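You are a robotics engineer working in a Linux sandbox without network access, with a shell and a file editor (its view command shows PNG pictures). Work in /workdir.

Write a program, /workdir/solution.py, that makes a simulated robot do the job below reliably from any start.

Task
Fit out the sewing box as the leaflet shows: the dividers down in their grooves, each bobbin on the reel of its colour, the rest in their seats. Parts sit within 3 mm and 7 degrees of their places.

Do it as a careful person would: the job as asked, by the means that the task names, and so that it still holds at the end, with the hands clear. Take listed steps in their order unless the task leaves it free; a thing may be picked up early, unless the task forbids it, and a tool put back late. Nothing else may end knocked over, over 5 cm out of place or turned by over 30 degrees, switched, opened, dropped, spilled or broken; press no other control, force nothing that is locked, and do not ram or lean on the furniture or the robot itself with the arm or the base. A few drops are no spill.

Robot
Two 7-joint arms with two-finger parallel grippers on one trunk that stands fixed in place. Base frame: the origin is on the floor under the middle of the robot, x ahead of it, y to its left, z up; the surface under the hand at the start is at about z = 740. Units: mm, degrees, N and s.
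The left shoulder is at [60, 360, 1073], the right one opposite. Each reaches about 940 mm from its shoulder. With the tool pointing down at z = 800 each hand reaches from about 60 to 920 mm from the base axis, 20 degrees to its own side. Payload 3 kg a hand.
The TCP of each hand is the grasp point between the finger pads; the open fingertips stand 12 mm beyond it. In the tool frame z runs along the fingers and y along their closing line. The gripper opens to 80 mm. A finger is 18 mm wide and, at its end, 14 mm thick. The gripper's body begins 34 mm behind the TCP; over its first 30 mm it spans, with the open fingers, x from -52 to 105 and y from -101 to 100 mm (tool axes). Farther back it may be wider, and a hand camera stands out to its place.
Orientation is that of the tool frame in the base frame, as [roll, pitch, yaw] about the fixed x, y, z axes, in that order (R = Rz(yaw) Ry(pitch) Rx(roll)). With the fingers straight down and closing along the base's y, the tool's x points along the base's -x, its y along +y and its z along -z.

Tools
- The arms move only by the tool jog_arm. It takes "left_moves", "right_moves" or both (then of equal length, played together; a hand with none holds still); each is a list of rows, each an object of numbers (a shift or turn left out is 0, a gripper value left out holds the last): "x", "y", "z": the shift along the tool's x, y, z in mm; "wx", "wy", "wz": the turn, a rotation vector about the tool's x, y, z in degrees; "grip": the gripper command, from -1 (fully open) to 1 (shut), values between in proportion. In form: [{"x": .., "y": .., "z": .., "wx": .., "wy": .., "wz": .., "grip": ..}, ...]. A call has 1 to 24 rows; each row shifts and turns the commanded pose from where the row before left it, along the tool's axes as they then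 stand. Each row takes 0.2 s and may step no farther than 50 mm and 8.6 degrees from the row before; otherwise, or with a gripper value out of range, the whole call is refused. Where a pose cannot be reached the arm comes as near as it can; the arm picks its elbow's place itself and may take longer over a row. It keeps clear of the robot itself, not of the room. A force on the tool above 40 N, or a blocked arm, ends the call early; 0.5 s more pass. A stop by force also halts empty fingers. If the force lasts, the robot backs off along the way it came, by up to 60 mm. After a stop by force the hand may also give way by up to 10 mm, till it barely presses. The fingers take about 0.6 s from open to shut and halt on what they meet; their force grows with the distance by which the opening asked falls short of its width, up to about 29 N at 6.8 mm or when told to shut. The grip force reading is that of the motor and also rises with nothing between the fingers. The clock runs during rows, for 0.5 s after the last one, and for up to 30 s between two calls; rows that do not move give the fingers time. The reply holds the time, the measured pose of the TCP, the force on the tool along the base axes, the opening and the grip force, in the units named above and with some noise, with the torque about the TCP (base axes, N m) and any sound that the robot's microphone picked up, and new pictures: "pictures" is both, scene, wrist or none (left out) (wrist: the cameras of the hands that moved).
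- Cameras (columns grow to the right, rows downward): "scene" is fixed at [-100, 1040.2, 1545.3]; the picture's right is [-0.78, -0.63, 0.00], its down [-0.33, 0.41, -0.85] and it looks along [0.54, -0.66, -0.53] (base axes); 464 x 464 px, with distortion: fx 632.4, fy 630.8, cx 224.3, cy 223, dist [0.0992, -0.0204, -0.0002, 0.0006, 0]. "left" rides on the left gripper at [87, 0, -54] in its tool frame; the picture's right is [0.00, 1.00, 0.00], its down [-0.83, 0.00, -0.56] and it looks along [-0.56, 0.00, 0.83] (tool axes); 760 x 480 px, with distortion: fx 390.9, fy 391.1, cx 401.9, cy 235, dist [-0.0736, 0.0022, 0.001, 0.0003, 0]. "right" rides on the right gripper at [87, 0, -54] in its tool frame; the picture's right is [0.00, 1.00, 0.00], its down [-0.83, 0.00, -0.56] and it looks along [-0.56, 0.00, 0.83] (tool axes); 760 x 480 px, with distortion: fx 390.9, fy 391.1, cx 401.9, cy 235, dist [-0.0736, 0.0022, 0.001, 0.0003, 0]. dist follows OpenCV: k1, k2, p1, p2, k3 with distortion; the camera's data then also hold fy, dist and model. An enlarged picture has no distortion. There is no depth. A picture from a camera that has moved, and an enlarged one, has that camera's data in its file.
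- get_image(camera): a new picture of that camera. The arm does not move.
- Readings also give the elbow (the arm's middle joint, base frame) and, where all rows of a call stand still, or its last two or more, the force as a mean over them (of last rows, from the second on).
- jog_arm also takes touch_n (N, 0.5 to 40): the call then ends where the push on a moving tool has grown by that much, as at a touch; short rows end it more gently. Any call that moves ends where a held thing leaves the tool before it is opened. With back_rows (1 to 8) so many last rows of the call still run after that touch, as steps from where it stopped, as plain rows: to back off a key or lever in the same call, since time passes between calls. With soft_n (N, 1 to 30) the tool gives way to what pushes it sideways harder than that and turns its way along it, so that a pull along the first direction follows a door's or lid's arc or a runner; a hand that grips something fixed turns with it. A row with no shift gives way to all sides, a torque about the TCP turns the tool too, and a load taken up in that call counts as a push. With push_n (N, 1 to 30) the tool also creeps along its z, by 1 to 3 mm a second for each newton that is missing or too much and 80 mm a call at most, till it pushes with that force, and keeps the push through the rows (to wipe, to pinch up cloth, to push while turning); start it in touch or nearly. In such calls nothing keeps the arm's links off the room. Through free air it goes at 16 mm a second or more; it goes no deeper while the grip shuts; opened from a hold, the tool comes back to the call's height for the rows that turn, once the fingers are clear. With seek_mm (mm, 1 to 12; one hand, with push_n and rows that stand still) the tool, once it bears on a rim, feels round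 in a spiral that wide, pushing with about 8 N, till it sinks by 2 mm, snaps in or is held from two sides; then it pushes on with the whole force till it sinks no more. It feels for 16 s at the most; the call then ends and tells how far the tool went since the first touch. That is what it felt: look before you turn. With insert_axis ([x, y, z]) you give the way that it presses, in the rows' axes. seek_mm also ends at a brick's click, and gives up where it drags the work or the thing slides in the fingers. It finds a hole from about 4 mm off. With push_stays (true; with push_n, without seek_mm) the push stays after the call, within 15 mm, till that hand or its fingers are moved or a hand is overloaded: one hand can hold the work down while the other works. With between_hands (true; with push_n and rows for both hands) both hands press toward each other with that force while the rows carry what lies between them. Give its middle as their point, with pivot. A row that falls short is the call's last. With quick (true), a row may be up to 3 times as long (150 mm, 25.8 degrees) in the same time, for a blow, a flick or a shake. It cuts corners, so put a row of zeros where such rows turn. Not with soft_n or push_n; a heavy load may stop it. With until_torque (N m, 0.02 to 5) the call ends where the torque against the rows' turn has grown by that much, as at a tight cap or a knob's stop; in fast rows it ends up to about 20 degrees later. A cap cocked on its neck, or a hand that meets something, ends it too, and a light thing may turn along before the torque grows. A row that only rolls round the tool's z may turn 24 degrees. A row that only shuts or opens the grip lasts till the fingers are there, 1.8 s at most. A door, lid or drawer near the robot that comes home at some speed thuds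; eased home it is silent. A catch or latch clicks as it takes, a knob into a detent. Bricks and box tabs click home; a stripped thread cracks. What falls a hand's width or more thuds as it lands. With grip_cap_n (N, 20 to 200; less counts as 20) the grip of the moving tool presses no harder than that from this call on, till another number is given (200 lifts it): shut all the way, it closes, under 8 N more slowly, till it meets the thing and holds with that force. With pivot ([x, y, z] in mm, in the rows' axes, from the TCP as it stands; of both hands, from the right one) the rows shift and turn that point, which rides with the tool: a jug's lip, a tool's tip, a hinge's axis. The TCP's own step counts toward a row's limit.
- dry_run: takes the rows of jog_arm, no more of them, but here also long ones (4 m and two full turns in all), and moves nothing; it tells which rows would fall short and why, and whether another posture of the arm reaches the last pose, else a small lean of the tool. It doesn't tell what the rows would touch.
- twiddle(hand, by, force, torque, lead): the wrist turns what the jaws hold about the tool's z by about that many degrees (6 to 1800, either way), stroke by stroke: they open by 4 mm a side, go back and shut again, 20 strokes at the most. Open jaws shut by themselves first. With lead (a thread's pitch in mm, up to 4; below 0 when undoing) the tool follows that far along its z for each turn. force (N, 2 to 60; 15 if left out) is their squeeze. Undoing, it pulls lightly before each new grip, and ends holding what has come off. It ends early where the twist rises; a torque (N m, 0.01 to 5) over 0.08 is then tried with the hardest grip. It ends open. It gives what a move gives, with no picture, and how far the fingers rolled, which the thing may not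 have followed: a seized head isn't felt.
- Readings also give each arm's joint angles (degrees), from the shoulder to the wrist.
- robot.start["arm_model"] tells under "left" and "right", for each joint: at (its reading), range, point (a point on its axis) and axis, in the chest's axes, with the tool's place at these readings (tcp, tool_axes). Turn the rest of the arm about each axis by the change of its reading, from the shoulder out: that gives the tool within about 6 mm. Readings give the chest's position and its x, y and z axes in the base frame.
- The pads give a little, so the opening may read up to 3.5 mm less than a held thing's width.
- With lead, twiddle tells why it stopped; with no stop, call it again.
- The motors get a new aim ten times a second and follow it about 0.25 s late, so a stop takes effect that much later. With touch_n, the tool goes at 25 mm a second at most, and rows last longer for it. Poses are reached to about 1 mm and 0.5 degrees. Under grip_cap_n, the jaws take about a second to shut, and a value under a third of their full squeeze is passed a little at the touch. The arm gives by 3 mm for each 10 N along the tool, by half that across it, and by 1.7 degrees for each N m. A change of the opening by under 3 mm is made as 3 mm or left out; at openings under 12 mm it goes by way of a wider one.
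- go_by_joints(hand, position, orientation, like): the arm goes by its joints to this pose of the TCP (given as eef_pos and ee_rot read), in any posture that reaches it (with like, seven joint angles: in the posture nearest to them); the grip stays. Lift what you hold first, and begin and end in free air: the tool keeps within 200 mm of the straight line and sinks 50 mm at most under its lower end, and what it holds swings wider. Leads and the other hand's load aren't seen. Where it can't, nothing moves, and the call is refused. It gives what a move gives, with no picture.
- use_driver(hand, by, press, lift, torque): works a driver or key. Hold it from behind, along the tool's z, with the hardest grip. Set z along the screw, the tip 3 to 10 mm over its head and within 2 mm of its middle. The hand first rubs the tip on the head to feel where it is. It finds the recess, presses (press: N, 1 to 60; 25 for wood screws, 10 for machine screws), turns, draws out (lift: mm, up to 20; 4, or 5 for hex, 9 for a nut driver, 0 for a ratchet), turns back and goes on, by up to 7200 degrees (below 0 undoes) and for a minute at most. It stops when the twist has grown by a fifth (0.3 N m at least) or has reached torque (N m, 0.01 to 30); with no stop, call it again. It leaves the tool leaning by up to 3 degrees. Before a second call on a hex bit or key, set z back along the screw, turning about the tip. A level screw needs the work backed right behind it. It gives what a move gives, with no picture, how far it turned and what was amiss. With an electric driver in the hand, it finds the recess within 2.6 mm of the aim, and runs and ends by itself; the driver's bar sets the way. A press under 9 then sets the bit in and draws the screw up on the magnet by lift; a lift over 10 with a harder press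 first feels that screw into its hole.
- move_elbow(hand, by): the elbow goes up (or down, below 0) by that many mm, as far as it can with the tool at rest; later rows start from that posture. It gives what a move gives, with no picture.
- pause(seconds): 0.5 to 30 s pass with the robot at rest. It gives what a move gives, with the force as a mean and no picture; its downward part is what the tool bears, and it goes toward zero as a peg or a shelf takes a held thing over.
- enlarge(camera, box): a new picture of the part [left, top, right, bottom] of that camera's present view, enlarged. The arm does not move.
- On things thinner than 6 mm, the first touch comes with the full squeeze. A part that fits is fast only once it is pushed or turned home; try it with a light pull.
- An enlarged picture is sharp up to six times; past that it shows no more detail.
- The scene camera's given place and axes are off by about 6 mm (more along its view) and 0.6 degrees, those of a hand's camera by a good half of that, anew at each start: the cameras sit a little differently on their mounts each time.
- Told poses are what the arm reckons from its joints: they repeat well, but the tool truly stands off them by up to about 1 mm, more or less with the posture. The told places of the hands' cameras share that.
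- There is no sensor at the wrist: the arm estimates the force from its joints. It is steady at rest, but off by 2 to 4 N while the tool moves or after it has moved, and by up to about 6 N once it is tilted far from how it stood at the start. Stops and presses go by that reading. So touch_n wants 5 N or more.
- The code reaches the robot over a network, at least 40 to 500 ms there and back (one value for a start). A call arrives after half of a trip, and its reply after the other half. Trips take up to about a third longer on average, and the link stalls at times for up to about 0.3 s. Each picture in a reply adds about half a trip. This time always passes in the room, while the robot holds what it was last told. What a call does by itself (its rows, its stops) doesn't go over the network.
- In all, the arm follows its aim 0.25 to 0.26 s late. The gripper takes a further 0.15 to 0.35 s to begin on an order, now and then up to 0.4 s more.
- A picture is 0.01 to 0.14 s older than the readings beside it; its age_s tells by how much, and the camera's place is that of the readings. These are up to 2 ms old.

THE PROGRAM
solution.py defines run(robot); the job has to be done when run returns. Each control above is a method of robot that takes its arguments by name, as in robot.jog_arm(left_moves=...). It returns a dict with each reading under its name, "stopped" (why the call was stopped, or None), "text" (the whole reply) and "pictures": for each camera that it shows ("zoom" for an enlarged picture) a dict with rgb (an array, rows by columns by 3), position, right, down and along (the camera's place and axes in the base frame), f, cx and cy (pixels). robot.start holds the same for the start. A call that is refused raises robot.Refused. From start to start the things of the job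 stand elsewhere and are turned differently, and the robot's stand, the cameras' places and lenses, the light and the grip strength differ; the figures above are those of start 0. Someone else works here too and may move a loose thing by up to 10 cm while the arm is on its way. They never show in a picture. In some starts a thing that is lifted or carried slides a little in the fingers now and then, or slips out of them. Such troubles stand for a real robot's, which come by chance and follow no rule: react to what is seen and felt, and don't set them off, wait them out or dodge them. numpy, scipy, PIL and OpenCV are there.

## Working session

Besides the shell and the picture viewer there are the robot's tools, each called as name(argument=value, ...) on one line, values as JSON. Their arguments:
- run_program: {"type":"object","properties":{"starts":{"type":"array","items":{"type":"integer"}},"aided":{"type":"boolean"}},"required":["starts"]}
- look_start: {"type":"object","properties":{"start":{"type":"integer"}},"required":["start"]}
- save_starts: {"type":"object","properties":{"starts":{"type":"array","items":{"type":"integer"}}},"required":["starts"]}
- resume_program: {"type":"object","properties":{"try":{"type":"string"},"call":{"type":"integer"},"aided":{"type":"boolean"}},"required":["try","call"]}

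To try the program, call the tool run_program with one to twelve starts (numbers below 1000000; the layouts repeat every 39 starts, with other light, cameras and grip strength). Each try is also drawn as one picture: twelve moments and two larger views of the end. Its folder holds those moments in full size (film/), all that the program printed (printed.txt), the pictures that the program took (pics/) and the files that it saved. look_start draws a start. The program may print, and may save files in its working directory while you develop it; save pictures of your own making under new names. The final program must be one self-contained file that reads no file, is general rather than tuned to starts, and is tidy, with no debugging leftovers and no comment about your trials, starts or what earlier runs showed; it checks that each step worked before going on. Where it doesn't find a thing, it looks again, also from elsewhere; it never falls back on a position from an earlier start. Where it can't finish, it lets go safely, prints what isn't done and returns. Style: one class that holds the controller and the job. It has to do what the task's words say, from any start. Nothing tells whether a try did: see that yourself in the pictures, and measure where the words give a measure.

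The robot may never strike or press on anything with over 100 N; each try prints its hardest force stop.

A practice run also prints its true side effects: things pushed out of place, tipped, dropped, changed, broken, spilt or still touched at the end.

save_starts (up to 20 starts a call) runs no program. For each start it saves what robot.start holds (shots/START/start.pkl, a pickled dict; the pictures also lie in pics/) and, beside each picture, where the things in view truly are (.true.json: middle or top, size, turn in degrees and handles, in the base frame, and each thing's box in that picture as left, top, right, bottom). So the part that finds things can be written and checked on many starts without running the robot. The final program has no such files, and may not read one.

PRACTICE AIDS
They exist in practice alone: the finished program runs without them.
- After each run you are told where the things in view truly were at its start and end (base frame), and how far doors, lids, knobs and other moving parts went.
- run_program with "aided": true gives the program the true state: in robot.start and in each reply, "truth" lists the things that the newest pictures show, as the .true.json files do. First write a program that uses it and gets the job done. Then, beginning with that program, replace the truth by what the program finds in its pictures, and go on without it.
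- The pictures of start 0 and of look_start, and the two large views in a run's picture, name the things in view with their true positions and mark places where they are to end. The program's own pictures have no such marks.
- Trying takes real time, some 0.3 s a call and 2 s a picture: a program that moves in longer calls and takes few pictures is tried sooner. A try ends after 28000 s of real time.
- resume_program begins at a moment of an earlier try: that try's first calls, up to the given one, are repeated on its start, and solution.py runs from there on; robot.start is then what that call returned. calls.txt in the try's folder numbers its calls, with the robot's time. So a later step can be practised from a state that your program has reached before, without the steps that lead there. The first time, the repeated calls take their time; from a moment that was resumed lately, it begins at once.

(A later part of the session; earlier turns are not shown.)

```bash
cd /workdir; wc -l src/*.py; ls; ls dev
```

```text
  189 src/a_head.py
  477 src/b_see.py
  345 src/c_move.py
  359 src/d_job.py
 1370 total
allt.pkl
dev
pics
runs
shots
solution.py
src
src_v1
src_v2
src_v3
start0
tab.py
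D.pkl
X.pkl
build.py
c1.py
cal.py
col.py
debug.py
ed.py
fing.py
geo.py
h_deep.py
h_drop.py
h_stat.py
h_views.py
head.py
m.py
mont.py
motion.py
off.py
prof.py
st.py
t1.py
t10.py
t11.py
t12.py
t13.py
t14.py
t15.py
t16.py
t17.py
t18.py
t19.py
t2.py
t20.py
t21.py
t22.py
t3.py
t4.py
t5.py
t6.py
t7.py
t8.py
t9.py
vis.py
```

```bash
cd /workdir; cat src/a_head.py
```

```text
"""Fit out the sewing box in the leaflet's order: dividers, reels, bobbins, then the rest.

Units are mm and degrees. A hand's pose is [x, y, z, yaw, pitch, roll], with the fingers
straight down at zero angles. A thing's frame is a 4 x 4 matrix with its origin in the middle
of its foot and its z pointing up.
"""
from contextlib import suppress
from itertools import product
from types import SimpleNamespace

import cv2
import numpy as np
from scipy.spatial import KDTree
from scipy.spatial.transform import Rotation

TABLE = 740.0
UP = np.array([0.0, 0.0, 1.0])
DOWN = np.diag([-1.0, 1.0, -1.0])
MAP_LOW, MAP_HIGH, MAP_STEP = np.array([220.0, -520.0]), np.array([1130.0, 760.0]), 2.5
STEEPNESS = 1.75

# The arms, and the hand as blocks (x from, x to, y from, y to, lowest z) in the tool frame.
SHOULDER = {"left": np.array([60.0, 360.0, 1073.0]), "right": np.array([60.0, -360.0, 1073.0])}
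TWIST = {"left": (-195, 105), "right": (-105, 195)}
PARK = {"left": (400, 520, 1050, 0, 0, 0), "right": (400, -420, 1050, 0, 0, 0)}
LONGEST_STRETCH = 715.0
HANDOVER = (480, 60, 920)
HAND_BLOCKS = ((-21, 21, 0, 102, -34), (-33, 33, 0, 102, -52), (-53, 0, 0, 18, -44),
               (0, 106, 0, 15, -34), (-55, 55, 0, 55, -95))
FINGER_BLOCKS = ((-9, 9, 0, 14, 12), (-10, 10, 0, 17, -4), (-10, 10, 0, 20, -7.5),
                 (-11, 11, 0, 23.5, -11), (-11, 11, 0, 27, -15))
PAD_EDGES = (((8.96, 1, 10.1), (8.96, 9.47, 10.1)), ((8.96, 9.47, 10.1), (9.29, 9.34, -5.5)),
             ((9.29, 8, -5.5), (-7.65, 8, -5.5)), ((-7.65, 8, -5.5), (-7.65, 1, -5.5)))

# Each colour is a stretch of (log R/G, log B/G), counted from the colour of the table.
COLOURS = {
    "table": ((-0.02, 0.03), (0.03, -0.03)), "pale": ((0.13, -0.13), (0.23, -0.26)),
    "wood": ((0.33, -0.40), (0.47, -0.65)), "walnut": ((0.42, -0.28), (0.57, -0.48)),
    "red": ((0.70, -0.10), (1.40, -0.17)), "pink": ((0.45, 0.07), (0.60, 0.07)),
    "purple": ((0.22, 0.25), (0.55, 0.75)), "blue": ((-0.13, 0.14), (-0.35, 0.20)),
    "teal": ((-0.30, -0.13), (-1.00, -0.14)), "green": ((-0.10, -0.38), (-0.50, -0.75)),
    "yellow": ((0.26, -0.65), (0.33, -1.45)),
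}
LABEL = {name: index for index, name in enumerate(COLOURS)}

# The box, in its own frame.
BOX_OUTER, BOX_INNER, BOX_ROUNDING = (140, 85), (131, 76), 1.0
BOX_UNDERSIDE, BOX_FLOOR, BOX_TOP = 1.8, 12.0, 37.8
PIN_X = {"red": -109, "yellow": -68, "green": -20, "blue": 68, "purple": 109}
PIN_Y, PIN_RADIUS, PIN_TOP = 40, 2.5, 68
HOLDERS = {  # x, y, outer radius, top
    "needle tube": (21, 40, 11.5, 28), "thimble": (88, -39, 6.5, 28),
    "pincushion": (0, -39, 29, 18), "tape measure": (-88, -39, 26, 18),
}
DIVIDER_THICKNESS, DIVIDER_HEIGHT, GROOVE_X, NOTCH_WIDTH = 4.0, 26.0, 45.0, 4.6
RACK_SLOT, RACK_TOP = 6.0, 15.0

# Round parts: the visible profile as (radius, height, colour up to here), the width between
# the pads, and the height of the TCP over the foot.
REEL = ((13.5, 0), (13.5, 2), (12.5, 2), (12.5, 38), (13.5, 38), (13.5, 40)), 27, 37
BOBBIN = ((10.3, 0), (10.3, 1.2), (9.6, 1.2), (9.6, 10.5), (10.3, 10.5), (10.3, 11.7)), 21, 14.5
OTHERS = {
    "thimble": (((8, 21.6, "pale"), (5, 22.7, "pale"), (2, 23.2, "pale")), 19, 19),
    "needle tube": (((7, 0, "pink"), (8, 1, "pink"), (8, 44, "pink"), (8.7, 44, "pale"),
                     (8.7, 60.5, "pale"), (4.5, 64, "pale")), 18, 53),
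    "pincushion": (((25, 0, "wood"), (25, 13, "wood"), (23, 15, "red"), (26.5, 22, "red"),
                    (27, 29, "red"), (24, 36, "red"), (17, 41, "red"), (8, 43.5, "red")), 54, 34),
    "tape measure": (((20, 0, "teal"), (22, 2, "teal"), (22, 18, "teal"), (20, 20, "teal")), 44, 22),
}


class SewingBoxJob:
    """The controller and the job."""

    def __init__(self, robot):
        self.robot = robot
        self.troubles = (RuntimeError, robot.Refused)
        self.read = dict(robot.start)
        self.aim = {hand: np.zeros(6) for hand in SHOULDER}
        self.aim = {hand: self.measured(hand) for hand in SHOULDER}
        self.told_mount, self.mount, self.table_colour = {}, {}, {}
        for hand in SHOULDER:
            camera = self.camera_frame(robot.start["pictures"][hand])
            self.told_mount[hand] = np.linalg.inv(self.tool(self.aim[hand])) @ camera
            self.mount[hand] = self.told_mount[hand]
        self.palette = self.make_palette()
        self.parts = self.make_parts()
        self.box = None
        self.table = self.room = None
        self.held = None
        self.clutter = np.zeros((0, 3))
        self.mishaps = []

    # ---------------------------------------------------------------- geometry

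    @staticmethod
    def frame(origin, angles=(0, 0, 0)):
        out = np.eye(4)
        out[:3, :3] = Rotation.from_euler("ZYX", angles, degrees=True).as_matrix()
        out[:3, 3] = origin
        return out

    def tool(self, pose):
        out = self.frame(pose[:3], pose[3:])
        out[:3, :3] = out[:3, :3] @ DOWN
        return out

    @staticmethod
    def carry(frame, points):
        return np.asarray(points, float) @ frame[:3, :3].T + frame[:3, 3]

    @staticmethod
    def nudged(frame, step, axes=np.eye(3), pivot=(0, 0, 0)):
        """The frame shifted along the axes by step[:3] and turned about them by step[3:],
        round a point of its own."""
        out = frame.copy()
        out[:3, :3] = cv2.Rodrigues(np.radians(axes @ step[3:]))[0] @ frame[:3, :3]
        out[:3, 3] += axes @ step[:3] + (frame - out)[:3, :3] @ pivot
        return out

    def turned(self, part, frame, turn):
        """The part's frame after a turn about its middle and its own axes."""
        return self.nudged(frame, np.r_[0, 0, 0, turn], frame[:3, :3], part.middle)

    @staticmethod
    def angles(axes):
        return Rotation.from_matrix(axes[:3, :3]).as_euler("ZYX", degrees=True)

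    @staticmethod
    def tilt(frame):
        return np.degrees(np.arccos(np.clip(frame[2, 2], -1, 1)))

    @staticmethod
    def heading(vector):
        return np.degrees(np.arctan2(vector[1], vector[0]))

    @staticmethod
    def ring(x, y, radius, z, count=36):
        angle = np.linspace(0, 2 * np.pi, count, endpoint=False)
        return np.c_[x + radius * np.cos(angle), y + radius * np.sin(angle), np.full(count, z)]

    # ---------------------------------------------------------------- the parts

    def make_parts(self):
        """All parts in the leaflet's order, each with its seat in the box's frame."""
        parts = [self.make_divider("long divider", 268.6, 0, 0),
                 self.make_divider("first short divider", 158.6, -GROOVE_X, 90),
                 self.make_divider("second short divider", 158.6, GROOVE_X, 90)]
        for kind, (profile, width, hold), level in (("reel", REEL, 0), ("bobbin", BOBBIN, 40)):
            for colour, x in PIN_X.items():
                painted = [(*corner, colour) for corner in profile]
                parts.append(self.make_round(f"{colour} {kind}", painted, width, hold,
                                             (x, PIN_Y, BOX_FLOOR + level), PIN_TOP))
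        for name, (profile, width, hold) in OTHERS.items():
            x, y, _, top = HOLDERS[name]
            parts.append(self.make_round(name, profile, width, hold, (x, y, BOX_FLOOR), top))
        return parts

    def make_divider(self, name, length, x, yaw):
        half = np.array([length, DIVIDER_THICKNESS, DIVIDER_HEIGHT]) / 2
        points, normals = [], []
        for axis, sign in product(range(3), (1, -1)):
            steps = [np.linspace(-size, size, int(size) + 1) for size in half]
            steps[axis] = [sign * half[axis]]
            points += product(*steps)
            normals += [sign * np.eye(3)[axis]] * (len(points) - len(normals))
        hull = list(product(np.linspace(-half[0], half[0], 60), (-half[1], half[1]), (0, half[2], 2 * half[2])))
        return SimpleNamespace(
            name=name, round=False, length=length, long=x == 0, middle=UP * half[2],
            points=np.array(points) + UP * half[2], normals=np.array(normals), hull=np.array(hull),
            labels=np.full(len(points), LABEL["wood"]), width=DIVIDER_THICKNESS, hold=24, entry=BOX_TOP,
            seat=self.frame((x, 0, BOX_FLOOR), (yaw, 0, 0)), frame=None, done=False)

    def make_round(self, name, profile, width, hold, seat, entry):
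        corners = [(0, *profile[0][1:]), *profile, (0, *profile[-1][1:])]
        points, normals, labels = [], [], []
        for low, high in zip(corners, corners[1:]):
            rise = np.subtract(high[:2], low[:2])
            count = int(np.linalg.norm(rise) / 1.5) + 2
            for radius, z in np.linspace(low[:2], high[:2], count):
                points.append(self.ring(0, 0, radius, z, 72))
                normals.append(self.ring(0, 0, rise[1], -rise[0], 72) * radius / count)
                labels += [LABEL[high[2]]] * 72
        points = np.vstack(points)
        return SimpleNamespace(
            name=name, round=True, either_way=entry == PIN_TOP, middle=UP * profile[-1][1] / 2,
            points=points, normals=np.vstack(normals), hull=points[::7], labels=np.array(labels),
            colour=LABEL[profile[len(profile) // 2 - 1][2]], width=width, hold=hold, entry=entry,
            seat=self.frame(seat), frame=None, done=False)
```

```bash
cd /workdir; cat src/b_see.py
```

```text
    # ---------------------------------------------------------------- pictures

    @staticmethod
    def make_palette():
        """The nearest colour's label for each point of a grid over the log colour ratios."""
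        grid = np.moveaxis(np.mgrid[-128:128, -128:128], 0, -1) / 64
        gaps = []
        for start, end in np.array(list(COLOURS.values())):
            share = np.clip((grid - start) @ (end - start) / np.sum((end - start) ** 2), 0, 1)
            gaps.append(np.linalg.norm(grid - start - share[..., None] * (end - start), axis=-1))
        return np.argmin(gaps, axis=0).astype(np.uint8)

    @staticmethod
    def camera_frame(picture):
        left, _, right = np.linalg.svd(np.array([picture[k] for k in ("right", "down", "along")]).T)
        out = np.eye(4)
        out[:3, :3], out[:3, 3] = left @ right, picture["position"]
        return out

    def make_view(self, hand, picture):
        """A hand camera's picture with the tool's frame and a colour label for each pixel."""
        tool = self.camera_frame(picture) @ np.linalg.inv(self.told_mount[hand])
        tool[:3, 3] = self.read[hand + "_eef_pos"]
        rgb = picture["rgb"].astype(np.float32)
        view = SimpleNamespace(hand=hand, tool=tool, opening=self.read[hand + "_width"],
                               image=cv2.GaussianBlur(rgb, (0, 0), 0.6),
                               focal=np.array([picture["f"], picture.get("fy", picture["f"])]),
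                               centre=np.array([picture["cx"], picture["cy"]]),
                               dist=np.array(picture.get("dist", np.zeros(5)), float))
        logs = np.log(cv2.GaussianBlur(rgb, (0, 0), 1.0) + 4)
        ratios = logs[..., ::2] - logs[..., 1:2]
        spots = np.array(list(product(range(300, 850, 10), range(-380, 550, 10), [TABLE])))
        seen = self.sample(ratios, self.project(view, spots[self.visible(view, spots)]))
        known = self.table_colour.get(hand)
        if known is None:
            known = np.median(seen, axis=0)
        seen = seen[np.linalg.norm(seen - known, axis=1) < 0.09]
        self.table_colour[hand] = np.median(seen, axis=0) if len(seen) > 300 else known
        cell = np.clip(np.rint((ratios - self.table_colour[hand]) * 64) + 128, 0, 255).astype(int)
        view.labels = self.palette[cell[..., 0], cell[..., 1]]
        return view

    def camera(self, view):
        return view.tool @ self.mount[view.hand]

    def project(self, view, points):
        camera = self.camera(view)
        local = (points - camera[:3, 3]) @ camera[:3, :3]
        x, y = np.moveaxis(local[..., :2] / np.maximum(local[..., 2:], 1), -1, 0)
        k1, k2, p1, p2, k3 = view.dist
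        r2 = np.minimum(x * x + y * y, 3)
        gain = 1 + r2 * (k1 + r2 * (k2 + r2 * k3))
        bent = (x * gain + 2 * p1 * x * y + p2 * (r2 + 2 * x * x),
                y * gain + 2 * p2 * x * y + p1 * (r2 + 2 * y * y))
        return np.stack(bent, -1) * view.focal + view.centre

    def on_level(self, view, pixel, z):
        """Where the pixel's ray meets the height z."""
        flat = cv2.undistortPoints(((pixel - view.centre) / view.focal).reshape(1, 1, 2), np.eye(3), view.dist)
        camera = self.camera(view)
        ray = camera[:3, :3] @ np.r_[flat.ravel(), 1]
        return camera[:3, 3] + ray * (z - camera[2, 3]) / min(ray[2], -1e-3)

    def visible(self, view, points):
        """Which points lie in the picture and not behind a finger."""
        pixels = self.project(view, points)
        inside = np.all((pixels > 4) & (pixels < np.array(view.image.shape[1::-1]) - 5), axis=-1)
        eye = self.mount[view.hand][:3, 3]
        ray = (points - view.tool[:3, 3]) @ view.tool[:3, :3] - eye
        ahead = np.maximum(-ray[..., 0], 1e-6)
        low = eye[2] + ray[..., 2] * (eye[0] - 9) / ahead < 15
        aside = np.abs(eye[1] + ray[..., 1] * np.minimum(1, (eye[0] + 9) / ahead)) > view.opening / 2 - 0.5
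        return inside & ~(low & aside)

    @staticmethod
    def sample(image, pixels):
        index = np.clip(np.rint(pixels).astype(int), 0, np.array(image.shape[1::-1]) - 1)
        return image[index[..., 1], index[..., 0]]

    def top_view(self, views, z, colours, fewest=1):
        """A map of the level z: in what share of the views each cell shows one of the colours."""
        cells = self.map_cells(z)
        hits, looks = np.zeros((2, *cells.shape[:2]), np.float32)
        for view in views:
            seen = self.visible(view, cells)
            labels = self.sample(view.labels, self.project(view, cells))
            hits += seen & np.isin(labels, [LABEL[colour] for colour in colours])
            looks += seen
        return hits / np.maximum(looks, fewest)

    @staticmethod
    def map_cells(z):
        x, y = np.meshgrid(*map(np.arange, MAP_LOW, MAP_HIGH, (MAP_STEP,) * 2), indexing="ij")
        return np.stack([x, y, np.full_like(x, z)], -1)

    def footprint(self, frame, half):
        return np.all(np.abs(self.carry(np.linalg.inv(frame), self.map_cells(TABLE))[..., :2]) < half, axis=-1)

    def best_match(self, layers, z):
        """The level frame whose patches score best. A layer is (map, patches); a patch is
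        a weight and the half sizes of two rectangles about the origin, between which it lies."""
        span = np.arange(-66, 67) * MAP_STEP
        best = (-np.inf, None)
        for yaw in np.arange(0, 180, 1.5):
            own = np.abs(np.stack(np.meshgrid(span, span, indexing="ij"), -1) @ self.frame(0, (yaw, 0, 0))[:2, :2])
            score = 0
            for image, patches in layers:
                kernel = 0
                for weight, outer, inner in patches:
                    patch = np.all(own < outer, -1) & ~np.all(own < inner, -1)
                    kernel = kernel + weight * patch / patch.sum()
                score = score + cv2.filter2D(image, -1, kernel, borderType=cv2.BORDER_CONSTANT)
            cell = np.unravel_index(np.argmax(score), score.shape)
            if score[cell] > best[0]:
                best = (score[cell], self.frame(np.r_[MAP_LOW + np.array(cell) * MAP_STEP, z], (yaw, 0, 0)))
        return best

    # ---------------------------------------------------------------- fitting edges

    @staticmethod
    def line(start, end, contrast, spacing=7):
        """Edge points as rows of place, direction and the change of colour across the edge."""
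        start, end = np.array(start, float), np.array(end, float)
        length = np.linalg.norm(end - start)
        share = np.linspace(0, 1, max(int(length / spacing), 5) + 2)[1:-1, None]
        rest = np.tile(np.r_[(end - start) / length, contrast], (len(share), 1))
        return np.c_[start + share * (end - start), rest]

    def edge_normals(self, view, points, directions):
        pixels = self.project(view, points)
        along = self.project(view, points + 0.05 * directions) - pixels
        along /= np.linalg.norm(along, axis=1, keepdims=True) + 1e-12
        return pixels, along, np.c_[-along[:, 1], along[:, 0]]

    def match_edges(self, view, frame, edges, reach):
        """Look for each edge within so many pixels; an edge without a given change of colour
        takes the one between both ends of its search. Returns points, pixels, normals, hits."""
        edges = edges[self.visible(view, self.carry(frame, edges[:, :3]))]
        if not len(edges):
            return edges[:, :3], edges[:, :2], edges[:, :2], np.zeros(0, bool)
        pixels, along, normals = self.edge_normals(view, self.carry(frame, edges[:, :3]),
                                                   edges[:, 3:6] @ frame[:3, :3].T)
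        offsets = np.arange(-reach - 1, reach + 1.1, 0.5)
        colours = 0
        for aside in (-1.5, 0, 1.5):
            spots = (pixels + aside * along)[:, None] + normals[:, None] * offsets[:, None]
            colours += cv2.remap(view.image, spots.astype(np.float32), None, cv2.INTER_LINEAR,
                                 borderMode=cv2.BORDER_REPLICATE) / 3
        change = colours[:, -1] - colours[:, 0]
        change -= 0.6 * change.mean(axis=1, keepdims=True)
        change /= np.linalg.norm(change, axis=1, keepdims=True) + 1e-6
        contrast = np.where(edges[:, 6:].any(axis=1, keepdims=True), edges[:, 6:], change)
        slope = np.einsum("ijk,ik->ij", colours[:, 2:] - colours[:, :-2], contrast)
        peak = np.argmax(slope[:, 1:-1], axis=1) + 1
        before, top, after = (slope[np.arange(len(peak)), peak + k] for k in (-1, 0, 1))
        shift = offsets[peak + 1] + 0.25 * (before - after) / np.minimum(before - 2 * top + after, -1e-6)
        hits = (top >= np.maximum(before, after)) & (top > 2)
        return edges[:, :3], pixels + normals * np.where(hits, shift, 0)[:, None], normals, hits

    def align(self, views, edges_of, frame, spread, reaches, axes=np.eye(3), calibrate=False):
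        """Move the frame, by about the spread along and about the axes, until its edges lie on
        those in the views. With calibrate, the camera's mount moves too and the finger pads
        count as edges. Returns the frame and the share of its edges that were met."""
        hand = views[0].hand
        mount = self.mount[hand]
        spread = np.r_[spread, calibrate * np.array([6, 6, 6, 1, 1, 1])].astype(float)
        free = np.flatnonzero(spread)
        step = np.zeros(12)

        def apply(step):
            self.mount[hand] = self.nudged(mount, step[6:])
            return self.nudged(frame, step[:6], axes)

        def misses(step):
            moved = apply(step)
            return np.concatenate([
                np.sum((self.project(view, self.carry(view.tool if pads else moved, points)) - pixels) * normals, 1)
                for view, pads, points, pixels, normals, _ in matches])

        for reach in reaches:
            moved = apply(step)
            matches = []
            for view in views:
                eye = self.carry(np.linalg.inv(moved), self.camera(view)[:3, 3])
                matches.append((view, False, *self.match_edges(view, moved, edges_of(view, moved, eye), reach)))
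                if calibrate:
                    wide = SimpleNamespace(**{**vars(view), "opening": np.inf})
                    matches.append((view, True, *self.match_edges(wide, view.tool, self.pad_edges(view), reach)))
            hits = np.concatenate([match[-1] for match in matches])
            for _ in range(3):
                miss = misses(step)
                slopes = np.stack([misses(step + 1e-3 * np.eye(12)[k]) - miss for k in free], 1) * 1e3
                weighted = slopes.T * hits / (1 + (4 * miss / reach) ** 2) / max(1, reach / 3)
                step[free] -= np.linalg.solve(weighted @ slopes + np.diag(spread[free] ** -2),
                                              weighted @ miss + step[free] / spread[free] ** 2)
        met = hits & (np.abs(misses(step)) < 1)
        return apply(step), met.sum() / max(len(met), 20)

    def pad_edges(self, view):
        lines = []
        for side, ends in product((1, -1), PAD_EDGES):
            ends = (np.array(ends) + [0, view.opening / 2, 0]) * [1, side, 1]
            lines.append(self.line(*ends[::-side], (0.33, 0.33, 0.33)))
        return np.vstack(lines)

    def find_pads(self, views):
        """Shift the camera's mount to where the outlines of the dark finger pads show best."""
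        shifts = np.array(list(product(range(-15, 16), repeat=3)))
        score = 0
        for view in views:
            edges, logs = self.pad_edges(view), np.log(view.image.mean(axis=2) + 4)
            _, _, normals = self.edge_normals(view, self.carry(view.tool, edges[:, :3]),
                                              edges[:, 3:6] @ view.tool[:3, :3].T)
            pixels = self.project(view, self.carry(view.tool, edges[:, :3] - shifts[:, None]))
            rise = self.sample(logs, pixels + 3 * normals) - self.sample(logs, pixels - 3 * normals)
            score += np.minimum(rise, 0.6).sum(axis=1)
        hand = views[0].hand
        self.mount[hand] = self.nudged(self.mount[hand], np.r_[shifts[np.argmax(score)], 0, 0, 0])

    def box_edges(self, view, frame, eye):
        """The box's outline, the edge of its floor and its bare pins, as seen from the eye."""
        lines = []
        for axis, sign in product((0, 1), (1, -1)):
            out = sign * np.eye(3)[axis]
            along = np.cross(UP, out) * BOX_OUTER[1 - axis]
            outer, inner, eye_out = BOX_OUTER[axis], BOX_INNER[axis], eye @ out

            def rounded(centre, z, side):
                ray = np.array([centre - eye_out, z - eye[2]])
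                ray *= side * BOX_ROUNDING / np.linalg.norm(ray)
                return out * (centre - ray[1]) + UP * (z + ray[0])

            rim = BOX_TOP - BOX_ROUNDING
            middle = rounded(outer - BOX_ROUNDING, BOX_UNDERSIDE + BOX_ROUNDING if eye_out > outer else rim, 1)
            lines.append(self.line(middle - along, middle + along, (-1, 0, 0.7)))
            middle = out * inner + UP * BOX_FLOOR if eye_out < inner else rounded(inner + BOX_ROUNDING, rim, -1)
            lines.append(self.line(middle - 0.87 * along, middle + 0.87 * along, (0.4, -1, 0)))
        taken = [part.seat[0, 3] for part in self.parts if part.done and part.entry == PIN_TOP]
        for x in set(PIN_X.values()) - set(taken):
            side = np.cross(UP, eye - (x, PIN_Y, 0))
            if np.linalg.norm(side) > 40:
                side *= PIN_RADIUS / np.linalg.norm(side)
                low, high = np.array([(x, PIN_Y, 16), (x, PIN_Y, 60)])
                lines += [self.line(low + side, high + side, (-0.8, 0, 1)),
                          self.line(high - side, low - side, (-0.8, 0, 1))]
        return np.vstack(lines)

    def divider_edges(self, part, eye):
        """Those edges of the board that lie between a face in view and a hidden one."""
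        half = np.array([part.length, DIVIDER_THICKNESS, DIVIDER_HEIGHT]) / 2
        middle = UP * half[2]
        lines = []
        for (a, b), (sign_a, sign_b) in product(((0, 1), (1, 2), (2, 0)), product((1, -1), repeat=2)):
            out_a, out_b = sign_a * np.eye(3)[a], sign_b * np.eye(3)[b]
            shows_a, shows_b = (eye - middle) @ out_a > half[a], (eye - middle) @ out_b > half[b]
            if shows_a != shows_b:
                along = np.cross(out_a, out_b) * half * (1 if shows_a else -1)
                centre = middle + (out_a + out_b) * half
                lines.append(self.line(centre - along, centre + along, (0, 0, 0), 4))
        for x, side in product((GROOVE_X, -GROOVE_X) * part.long, (1, -1)):
            if abs(eye[0] - x) > 0.3 * eye[2] > 2 * abs(eye[1]):
                lip = np.array([x + side * NOTCH_WIDTH / 2, 0, DIVIDER_HEIGHT - 1.2])
                lines.append(self.line(lip - (0, 1.5 * side, 0), lip + (0, 1.5 * side, 0), (0.6, 0.6, 0.5)))
        return np.vstack(lines)

    def slide_to_marks(self, part, view, frame):
        """Shift a held divider's frame lengthwise to where its cross edges show best: both lips
        of the dark notch below the camera, or else the foot of its end against the box's floor."""
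        side = np.sign((self.camera(view) - frame)[:3, 3] @ frame[:3, 0])
        if part.long:
            marks = [(GROOVE_X + lip * NOTCH_WIDTH / 2, DIVIDER_HEIGHT - 1.2, (-0.3 * lip, 0, lip)) for lip in (1, -1)]
        else:
            marks = [(part.length / 2, 0, (-1, 0, 1))]
        shifts = np.arange(-9, 9, 0.1)[:, None] * frame[:3, 0]
        logs, score = np.log(view.image + 4), 0
        for (x, z, contrast), y, beyond in product(marks, (-1, 0, 1), (-0.7, -0.3, 0.3, 0.7)):
            pixels = self.project(view, self.carry(frame, (side * (x + beyond), y, z)) + shifts)
            score += np.sign(beyond) * cv2.remap(logs, pixels[None].astype(np.float32), None, cv2.INTER_LINEAR)[0] @ contrast
        return self.nudged(frame, np.r_[shifts[np.argmax(score)], 0, 0, 0])

    def outline(self, part, view, frame):
        """Indices of the part's points on its outline in the view, in order round it."""
        pixels = self.project(view, self.carry(frame, part.points))
        pixels -= pixels.mean(axis=0)
        pixels = pixels @ np.linalg.cholesky(np.linalg.inv(pixels.T @ pixels + np.eye(2)))
        sector = np.floor(np.arctan2(-pixels[:, 1], pixels[:, 0]) * 30 / np.pi)
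        order = np.lexsort((np.sum(pixels ** 2, axis=1), sector))
        return order[np.r_[np.diff(sector[order]) > 0, True]]

    def part_edges(self, part):
        def edges_of(view, frame, eye):
            if not part.round:
                return self.divider_edges(part, eye)
            points = part.points[self.outline(part, view, frame)]
            return np.c_[points, np.roll(points, -1, 0) - np.roll(points, 1, 0), np.zeros_like(points)]
        return edges_of

    # ---------------------------------------------------------------- finding things

    def facing(self, part, view, frame):
        """How much of the view each of the part's points takes up."""
        eye = self.carry(np.linalg.inv(frame), self.camera(view)[:3, 3])
        return np.maximum(np.sum(part.normals * (eye - part.points), axis=1), 0)

    def likeness(self, part, frame, views):
        """Near 1 where the views show the part's colours within its outline and not around it."""
        total = weight = 0
        points = self.carry(frame, part.points)
        for view in views:
            area = self.facing(part, view, frame)[::5]
            seen = area * self.visible(view, points[::5]) / area.sum()
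            if seen.sum() < 0.3:
                continue
            right = self.sample(view.labels, self.project(view, points[::5])) == part.labels[::5]
            rim = self.outline(part, view, frame)
            pixels, _, normals = self.edge_normals(view, points[rim], points[np.roll(rim, -1)] - points[np.roll(rim, 1)])
            band = pixels + normals * np.array([2.5, 5])[:, None, None]
            spilt = (self.sample(view.labels, band) == part.labels[rim]) & self.visible(view, points[rim])
            total += seen @ right - seen.sum() * spilt.mean()
            weight += seen.sum()
        return total / max(weight, 0.8)

    def climb(self, part, frame, views, steps, axes=np.eye(3)):
        """Shift and turn the frame by ever smaller steps as long as the likeness grows."""
        best = self.likeness(part, frame, views)
        moves = [sign * row for row in np.diag(steps) if row.any() for sign in (1, -1)]
        for size in (1, 0.5, 0.25):
            for _ in range(8):
                trials = [self.nudged(frame, size * move, axes, part.middle) for move in moves]
                scores = [self.likeness(part, trial, views) for trial in trials]
                if max(scores) <= best:
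                    break
                best, frame = max(scores), trials[np.argmax(scores)]
        return best, frame

    def guesses(self, part, view, stances):
        """Frames in the given stances that would put the part on a blob of its colour."""
        mask = cv2.morphologyEx((view.labels == part.colour).astype(np.uint8), cv2.MORPH_OPEN, np.ones((3, 3)))
        _, _, stats, centres = cv2.connectedComponentsWithStats(mask)
        own = part.labels == part.colour
        for centre, stance in product(centres[1:][stats[1:, cv2.CC_STAT_AREA] > 25], stances):
            frame = stance.copy()
            middle = self.carry(frame, part.points[own].mean(axis=0))
            for _ in range(2):
                frame[:2, 3] += (self.on_level(view, centre, middle[2]) - middle)[:2]
                area = self.facing(part, view, frame) * own + 1e-9
                middle = self.carry(frame, area @ part.points / area.sum())
            if abs(frame[1, 3]) < 520 and self.sample(self.table.T, (frame[:2, 3] - MAP_LOW) / MAP_STEP):
                yield frame

    def best_guess(self, part, scored, views, steps):
        """Improve the best few of the scored frames; returns the best likeness and its frame."""
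        chosen = []
        for score, frame in sorted(scored, key=lambda item: -item[0]):
            if score > 0.15 and len(chosen) < 6 and all(np.abs(frame - other).max() > 0.9 and (
                    np.linalg.norm(frame - other) > 10 or frame[:3, 2] @ other[:3, 2] < 0.5) for other in chosen):
                chosen.append(frame)
        return max((self.climb(part, frame, views, steps) for frame in chosen),
                   key=lambda item: item[0], default=(0, None))

    def find_round(self, part, views):
        """The likeness and frame of a round part that stands on the table."""
        scored = [(self.likeness(part, frame, [view]), frame) for view in views
                  for frame in self.guesses(part, view, [self.frame((0, 0, TABLE))])]
        return self.best_guess(part, scored, views, (4, 4, 0, 0, 0, 0))

    def find_fallen_round(self, part, views):
        """The likeness and frame of a round part that may lie anyhow and on anything."""
        stances = []
        for angles, level in product([(0, 0, 0), (0, 180, 0), *product(range(0, 360, 45), [90], [0])], (0, 14, 30, 50)):
            stances.append(self.frame(0, angles))
            stances[-1][2, 3] = TABLE + level - self.carry(stances[-1], part.hull)[:, 2].min()
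        scored = [(self.likeness(part, frame, views), frame) for view in views for frame in self.guesses(part, view, stances)]
        score, frame = self.best_guess(part, scored, views, (3, 3, 3, 12, 12, 12))
        if frame is not None and part.either_way and self.tilt(frame) > 90:
            frame = self.turned(part, frame, (180, 0, 0))
        return score, frame

    def find_dividers(self, parts, views):
        """Find dividers that stand on edge by the streaks of their top edges."""
        top = TABLE + RACK_SLOT + DIVIDER_HEIGHT
        free = (cv2.erode(self.table.astype(np.uint8), np.ones((13, 13))) > 0) & ~self.footprint(self.box, BOX_OUTER)
        streaks = self.top_view(views, top - 3, ["wood"]) ** 2 * free
        for part in parts:
            half = part.length / 2
            patches = ((1, (half, 2), (0, 0)), (-0.6, (half, 16), (999, 7)), (-0.4, (half + 25, 2), (half + 5, 999)))
            score, frame = self.best_match([(streaks, patches)], top - DIVIDER_HEIGHT)
            part.frame = frame if score > 0.3 else None
            streaks[self.footprint(frame, (half + 10, 10))] = 0

    def find_fallen_divider(self, part, views):
        """The likeness and frame of a divider that may lie anyhow. It is sought where all views
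        agree on wood; its notches tell its top from its foot."""
        levels = TABLE + np.arange(2, 82, 5)
        solid = np.array([self.top_view(views, z, ["wood"], 2.5) for z in levels]) ** 3
        for other in self.parts:
            if not other.round and other is not part and other.frame is not None:
                solid[levels < other.frame[2, 3] + DIVIDER_HEIGHT + 12] *= ~self.footprint(other.frame, (other.length / 2 + 6, 8))
        half = part.length / 2
        patches = ((0.7, (half, 2), (0, 0)), (0.3, (half, 12), (0, 0)), (-0.3, (half + 25, 4), (half + 5, 999)))
        _, level = self.best_match([(solid.max(axis=0) * self.table, patches)], 0)
        line = np.linspace(-half, half, 40)[:, None] * [1, 0, 0]

        def filled(frame):
            points = self.carry(frame, line)
            cells = np.rint(np.c_[(points[:, 2] - levels[0]) / 5, (points[:, :2] - MAP_LOW) / MAP_STEP]).astype(int)
            return np.sum(solid[tuple(np.clip(cells, 0, np.array(solid.shape) - 1).T)] * (cells[:, 0] >= 0))

        axis = max((level @ self.frame(UP * z, (0, pitch, 0)) for z in levels for pitch in range(-30, 31, 2)), key=filled)
        starts = [axis @ self.frame(0, (0, 0, roll)) for roll in (0, 45, 90, 135)] + [level @ self.frame(UP * levels[0], (0, 0, 90))]
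        fits = []
        for frame in starts:
            frame = frame @ self.frame(-part.middle)
            for reaches in ((12, 8, 5), (4, 3, 2)):
                frame = self.climb(part, frame, views, (6, 4, 4, 16, 2, 2), frame[:3, :3])[1]
                frame = self.align(views, self.part_edges(part), frame, (3, 2, 2, 4, 1, 1), reaches, frame[:3, :3])[0]
            fits.append((self.likeness(part, frame, views), frame))
        score, frame = max(fits, key=lambda item: item[0])
        notches = np.array(list(product((GROOVE_X, -GROOVE_X), [0], range(16, 25)) if part.long else product([0], [0], range(2, 11))))

        def blocked(frame):
            points = self.carry(frame, notches)
            return sum(np.sum(self.sample(view.labels, self.project(view, points)) == LABEL["wood"]) for view in views)

        flipped = self.turned(part, frame, (180, 0, 0))
        return score, min((frame, flipped), key=lambda frame: blocked(frame) - 3 * frame[2, 2])

    def find_box(self, views):
        """Find the box by its dark rim round a pale floor; its rings tell which way it faces."""
        rim = self.top_view(views, TABLE + BOX_TOP - 5, ["walnut"])
        floor = self.top_view(views, TABLE + BOX_FLOOR, ["pale"])
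        score, frame = self.best_match([(rim, [(1, (142, 87), (129, 74))]), (floor, [(1, (120, 65), (0, 0))])], TABLE)
        if score < 0.7:
            return None
        frame, _ = self.align(views, self.box_edges, frame, (20, 20, 0, 0, 0, 5), (10, 6, 4))
        rings = np.vstack([self.ring(x, y, radius - 1.5 + more, top - 1) for x, y, radius, top in HOLDERS.values()
                           if radius > 20 for more in (-3, 0, 3)])

        def brass(frame):
            points = self.carry(frame, rings)
            return sum(np.sum(np.isin(self.sample(view.labels, self.project(view, points)),
                                      (LABEL["wood"], LABEL["yellow"])) & self.visible(view, points)) for view in views)

        return max((frame, frame @ self.frame(0, (180, 0, 0))), key=brass)

    def map_table(self, views):
        """Note where the table is, and how much bare room it has at each spot."""
        bare = (self.top_view(views, TABLE, ["table"]) > 0.3) | self.footprint(self.box, np.add(BOX_OUTER, 15))
        bare = cv2.morphologyEx(bare.astype(np.uint8), cv2.MORPH_OPEN, np.ones((5, 5)))
        _, pieces, stats, _ = cv2.connectedComponentsWithStats(bare)
        bare = (pieces == 1 + np.argmax(stats[1:, cv2.CC_STAT_AREA])).astype(np.uint8)
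        self.table = cv2.morphologyEx(np.pad(bare, 61), cv2.MORPH_CLOSE, np.ones((61, 61)))[61:-61, 61:-61] > 0
        self.room = MAP_STEP * cv2.distanceTransform(np.pad(bare, 1), cv2.DIST_L2, 5)[1:-1, 1:-1]
        self.map_surroundings()

    def map_surroundings(self):
        """Outline all that lies beside and behind the table as an obstacle that rises steeply.
        What stands at the back, such as the leaflet, has sheer sides and a wall behind it."""
        x = self.map_cells(TABLE)[..., 0]
        depth = MAP_STEP * cv2.distanceTransform((~self.table).astype(np.uint8), cv2.DIST_L2, 5)
        front = np.maximum.accumulate(x * self.table, axis=0)
        depth = np.maximum(depth, cv2.dilate((x - front) * (front > 650), np.ones((1, 5))))
        depth[x > front.max()] = np.inf
        depth[(front == 0) & self.table.any(axis=0)] = 0
        outlines = []
        for level in range(0, 300, 15):
            solid = (STEEPNESS * depth > level).astype(np.uint8)
            cells = np.vstack(cv2.findContours(solid, cv2.RETR_LIST, cv2.CHAIN_APPROX_NONE)[0])[::4, 0, ::-1]
            outlines.append(np.c_[MAP_LOW + MAP_STEP * cells, np.full(len(cells), TABLE + level)])
        self.clutter = np.vstack(outlines)

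    def map_rack(self, views):
        """Note the dark wood round the dividers as a low obstacle."""
        near = [self.footprint(part.frame, (60, 22)) for part in self.parts if not part.round and part.frame is not None]
        rack = (self.top_view(views, TABLE + RACK_TOP, ["walnut"]) > 0.4) & np.any(near, axis=0)
        self.clutter = np.vstack([self.clutter, self.map_cells(TABLE + RACK_TOP)[::2, ::2][rack[::2, ::2]]])
```

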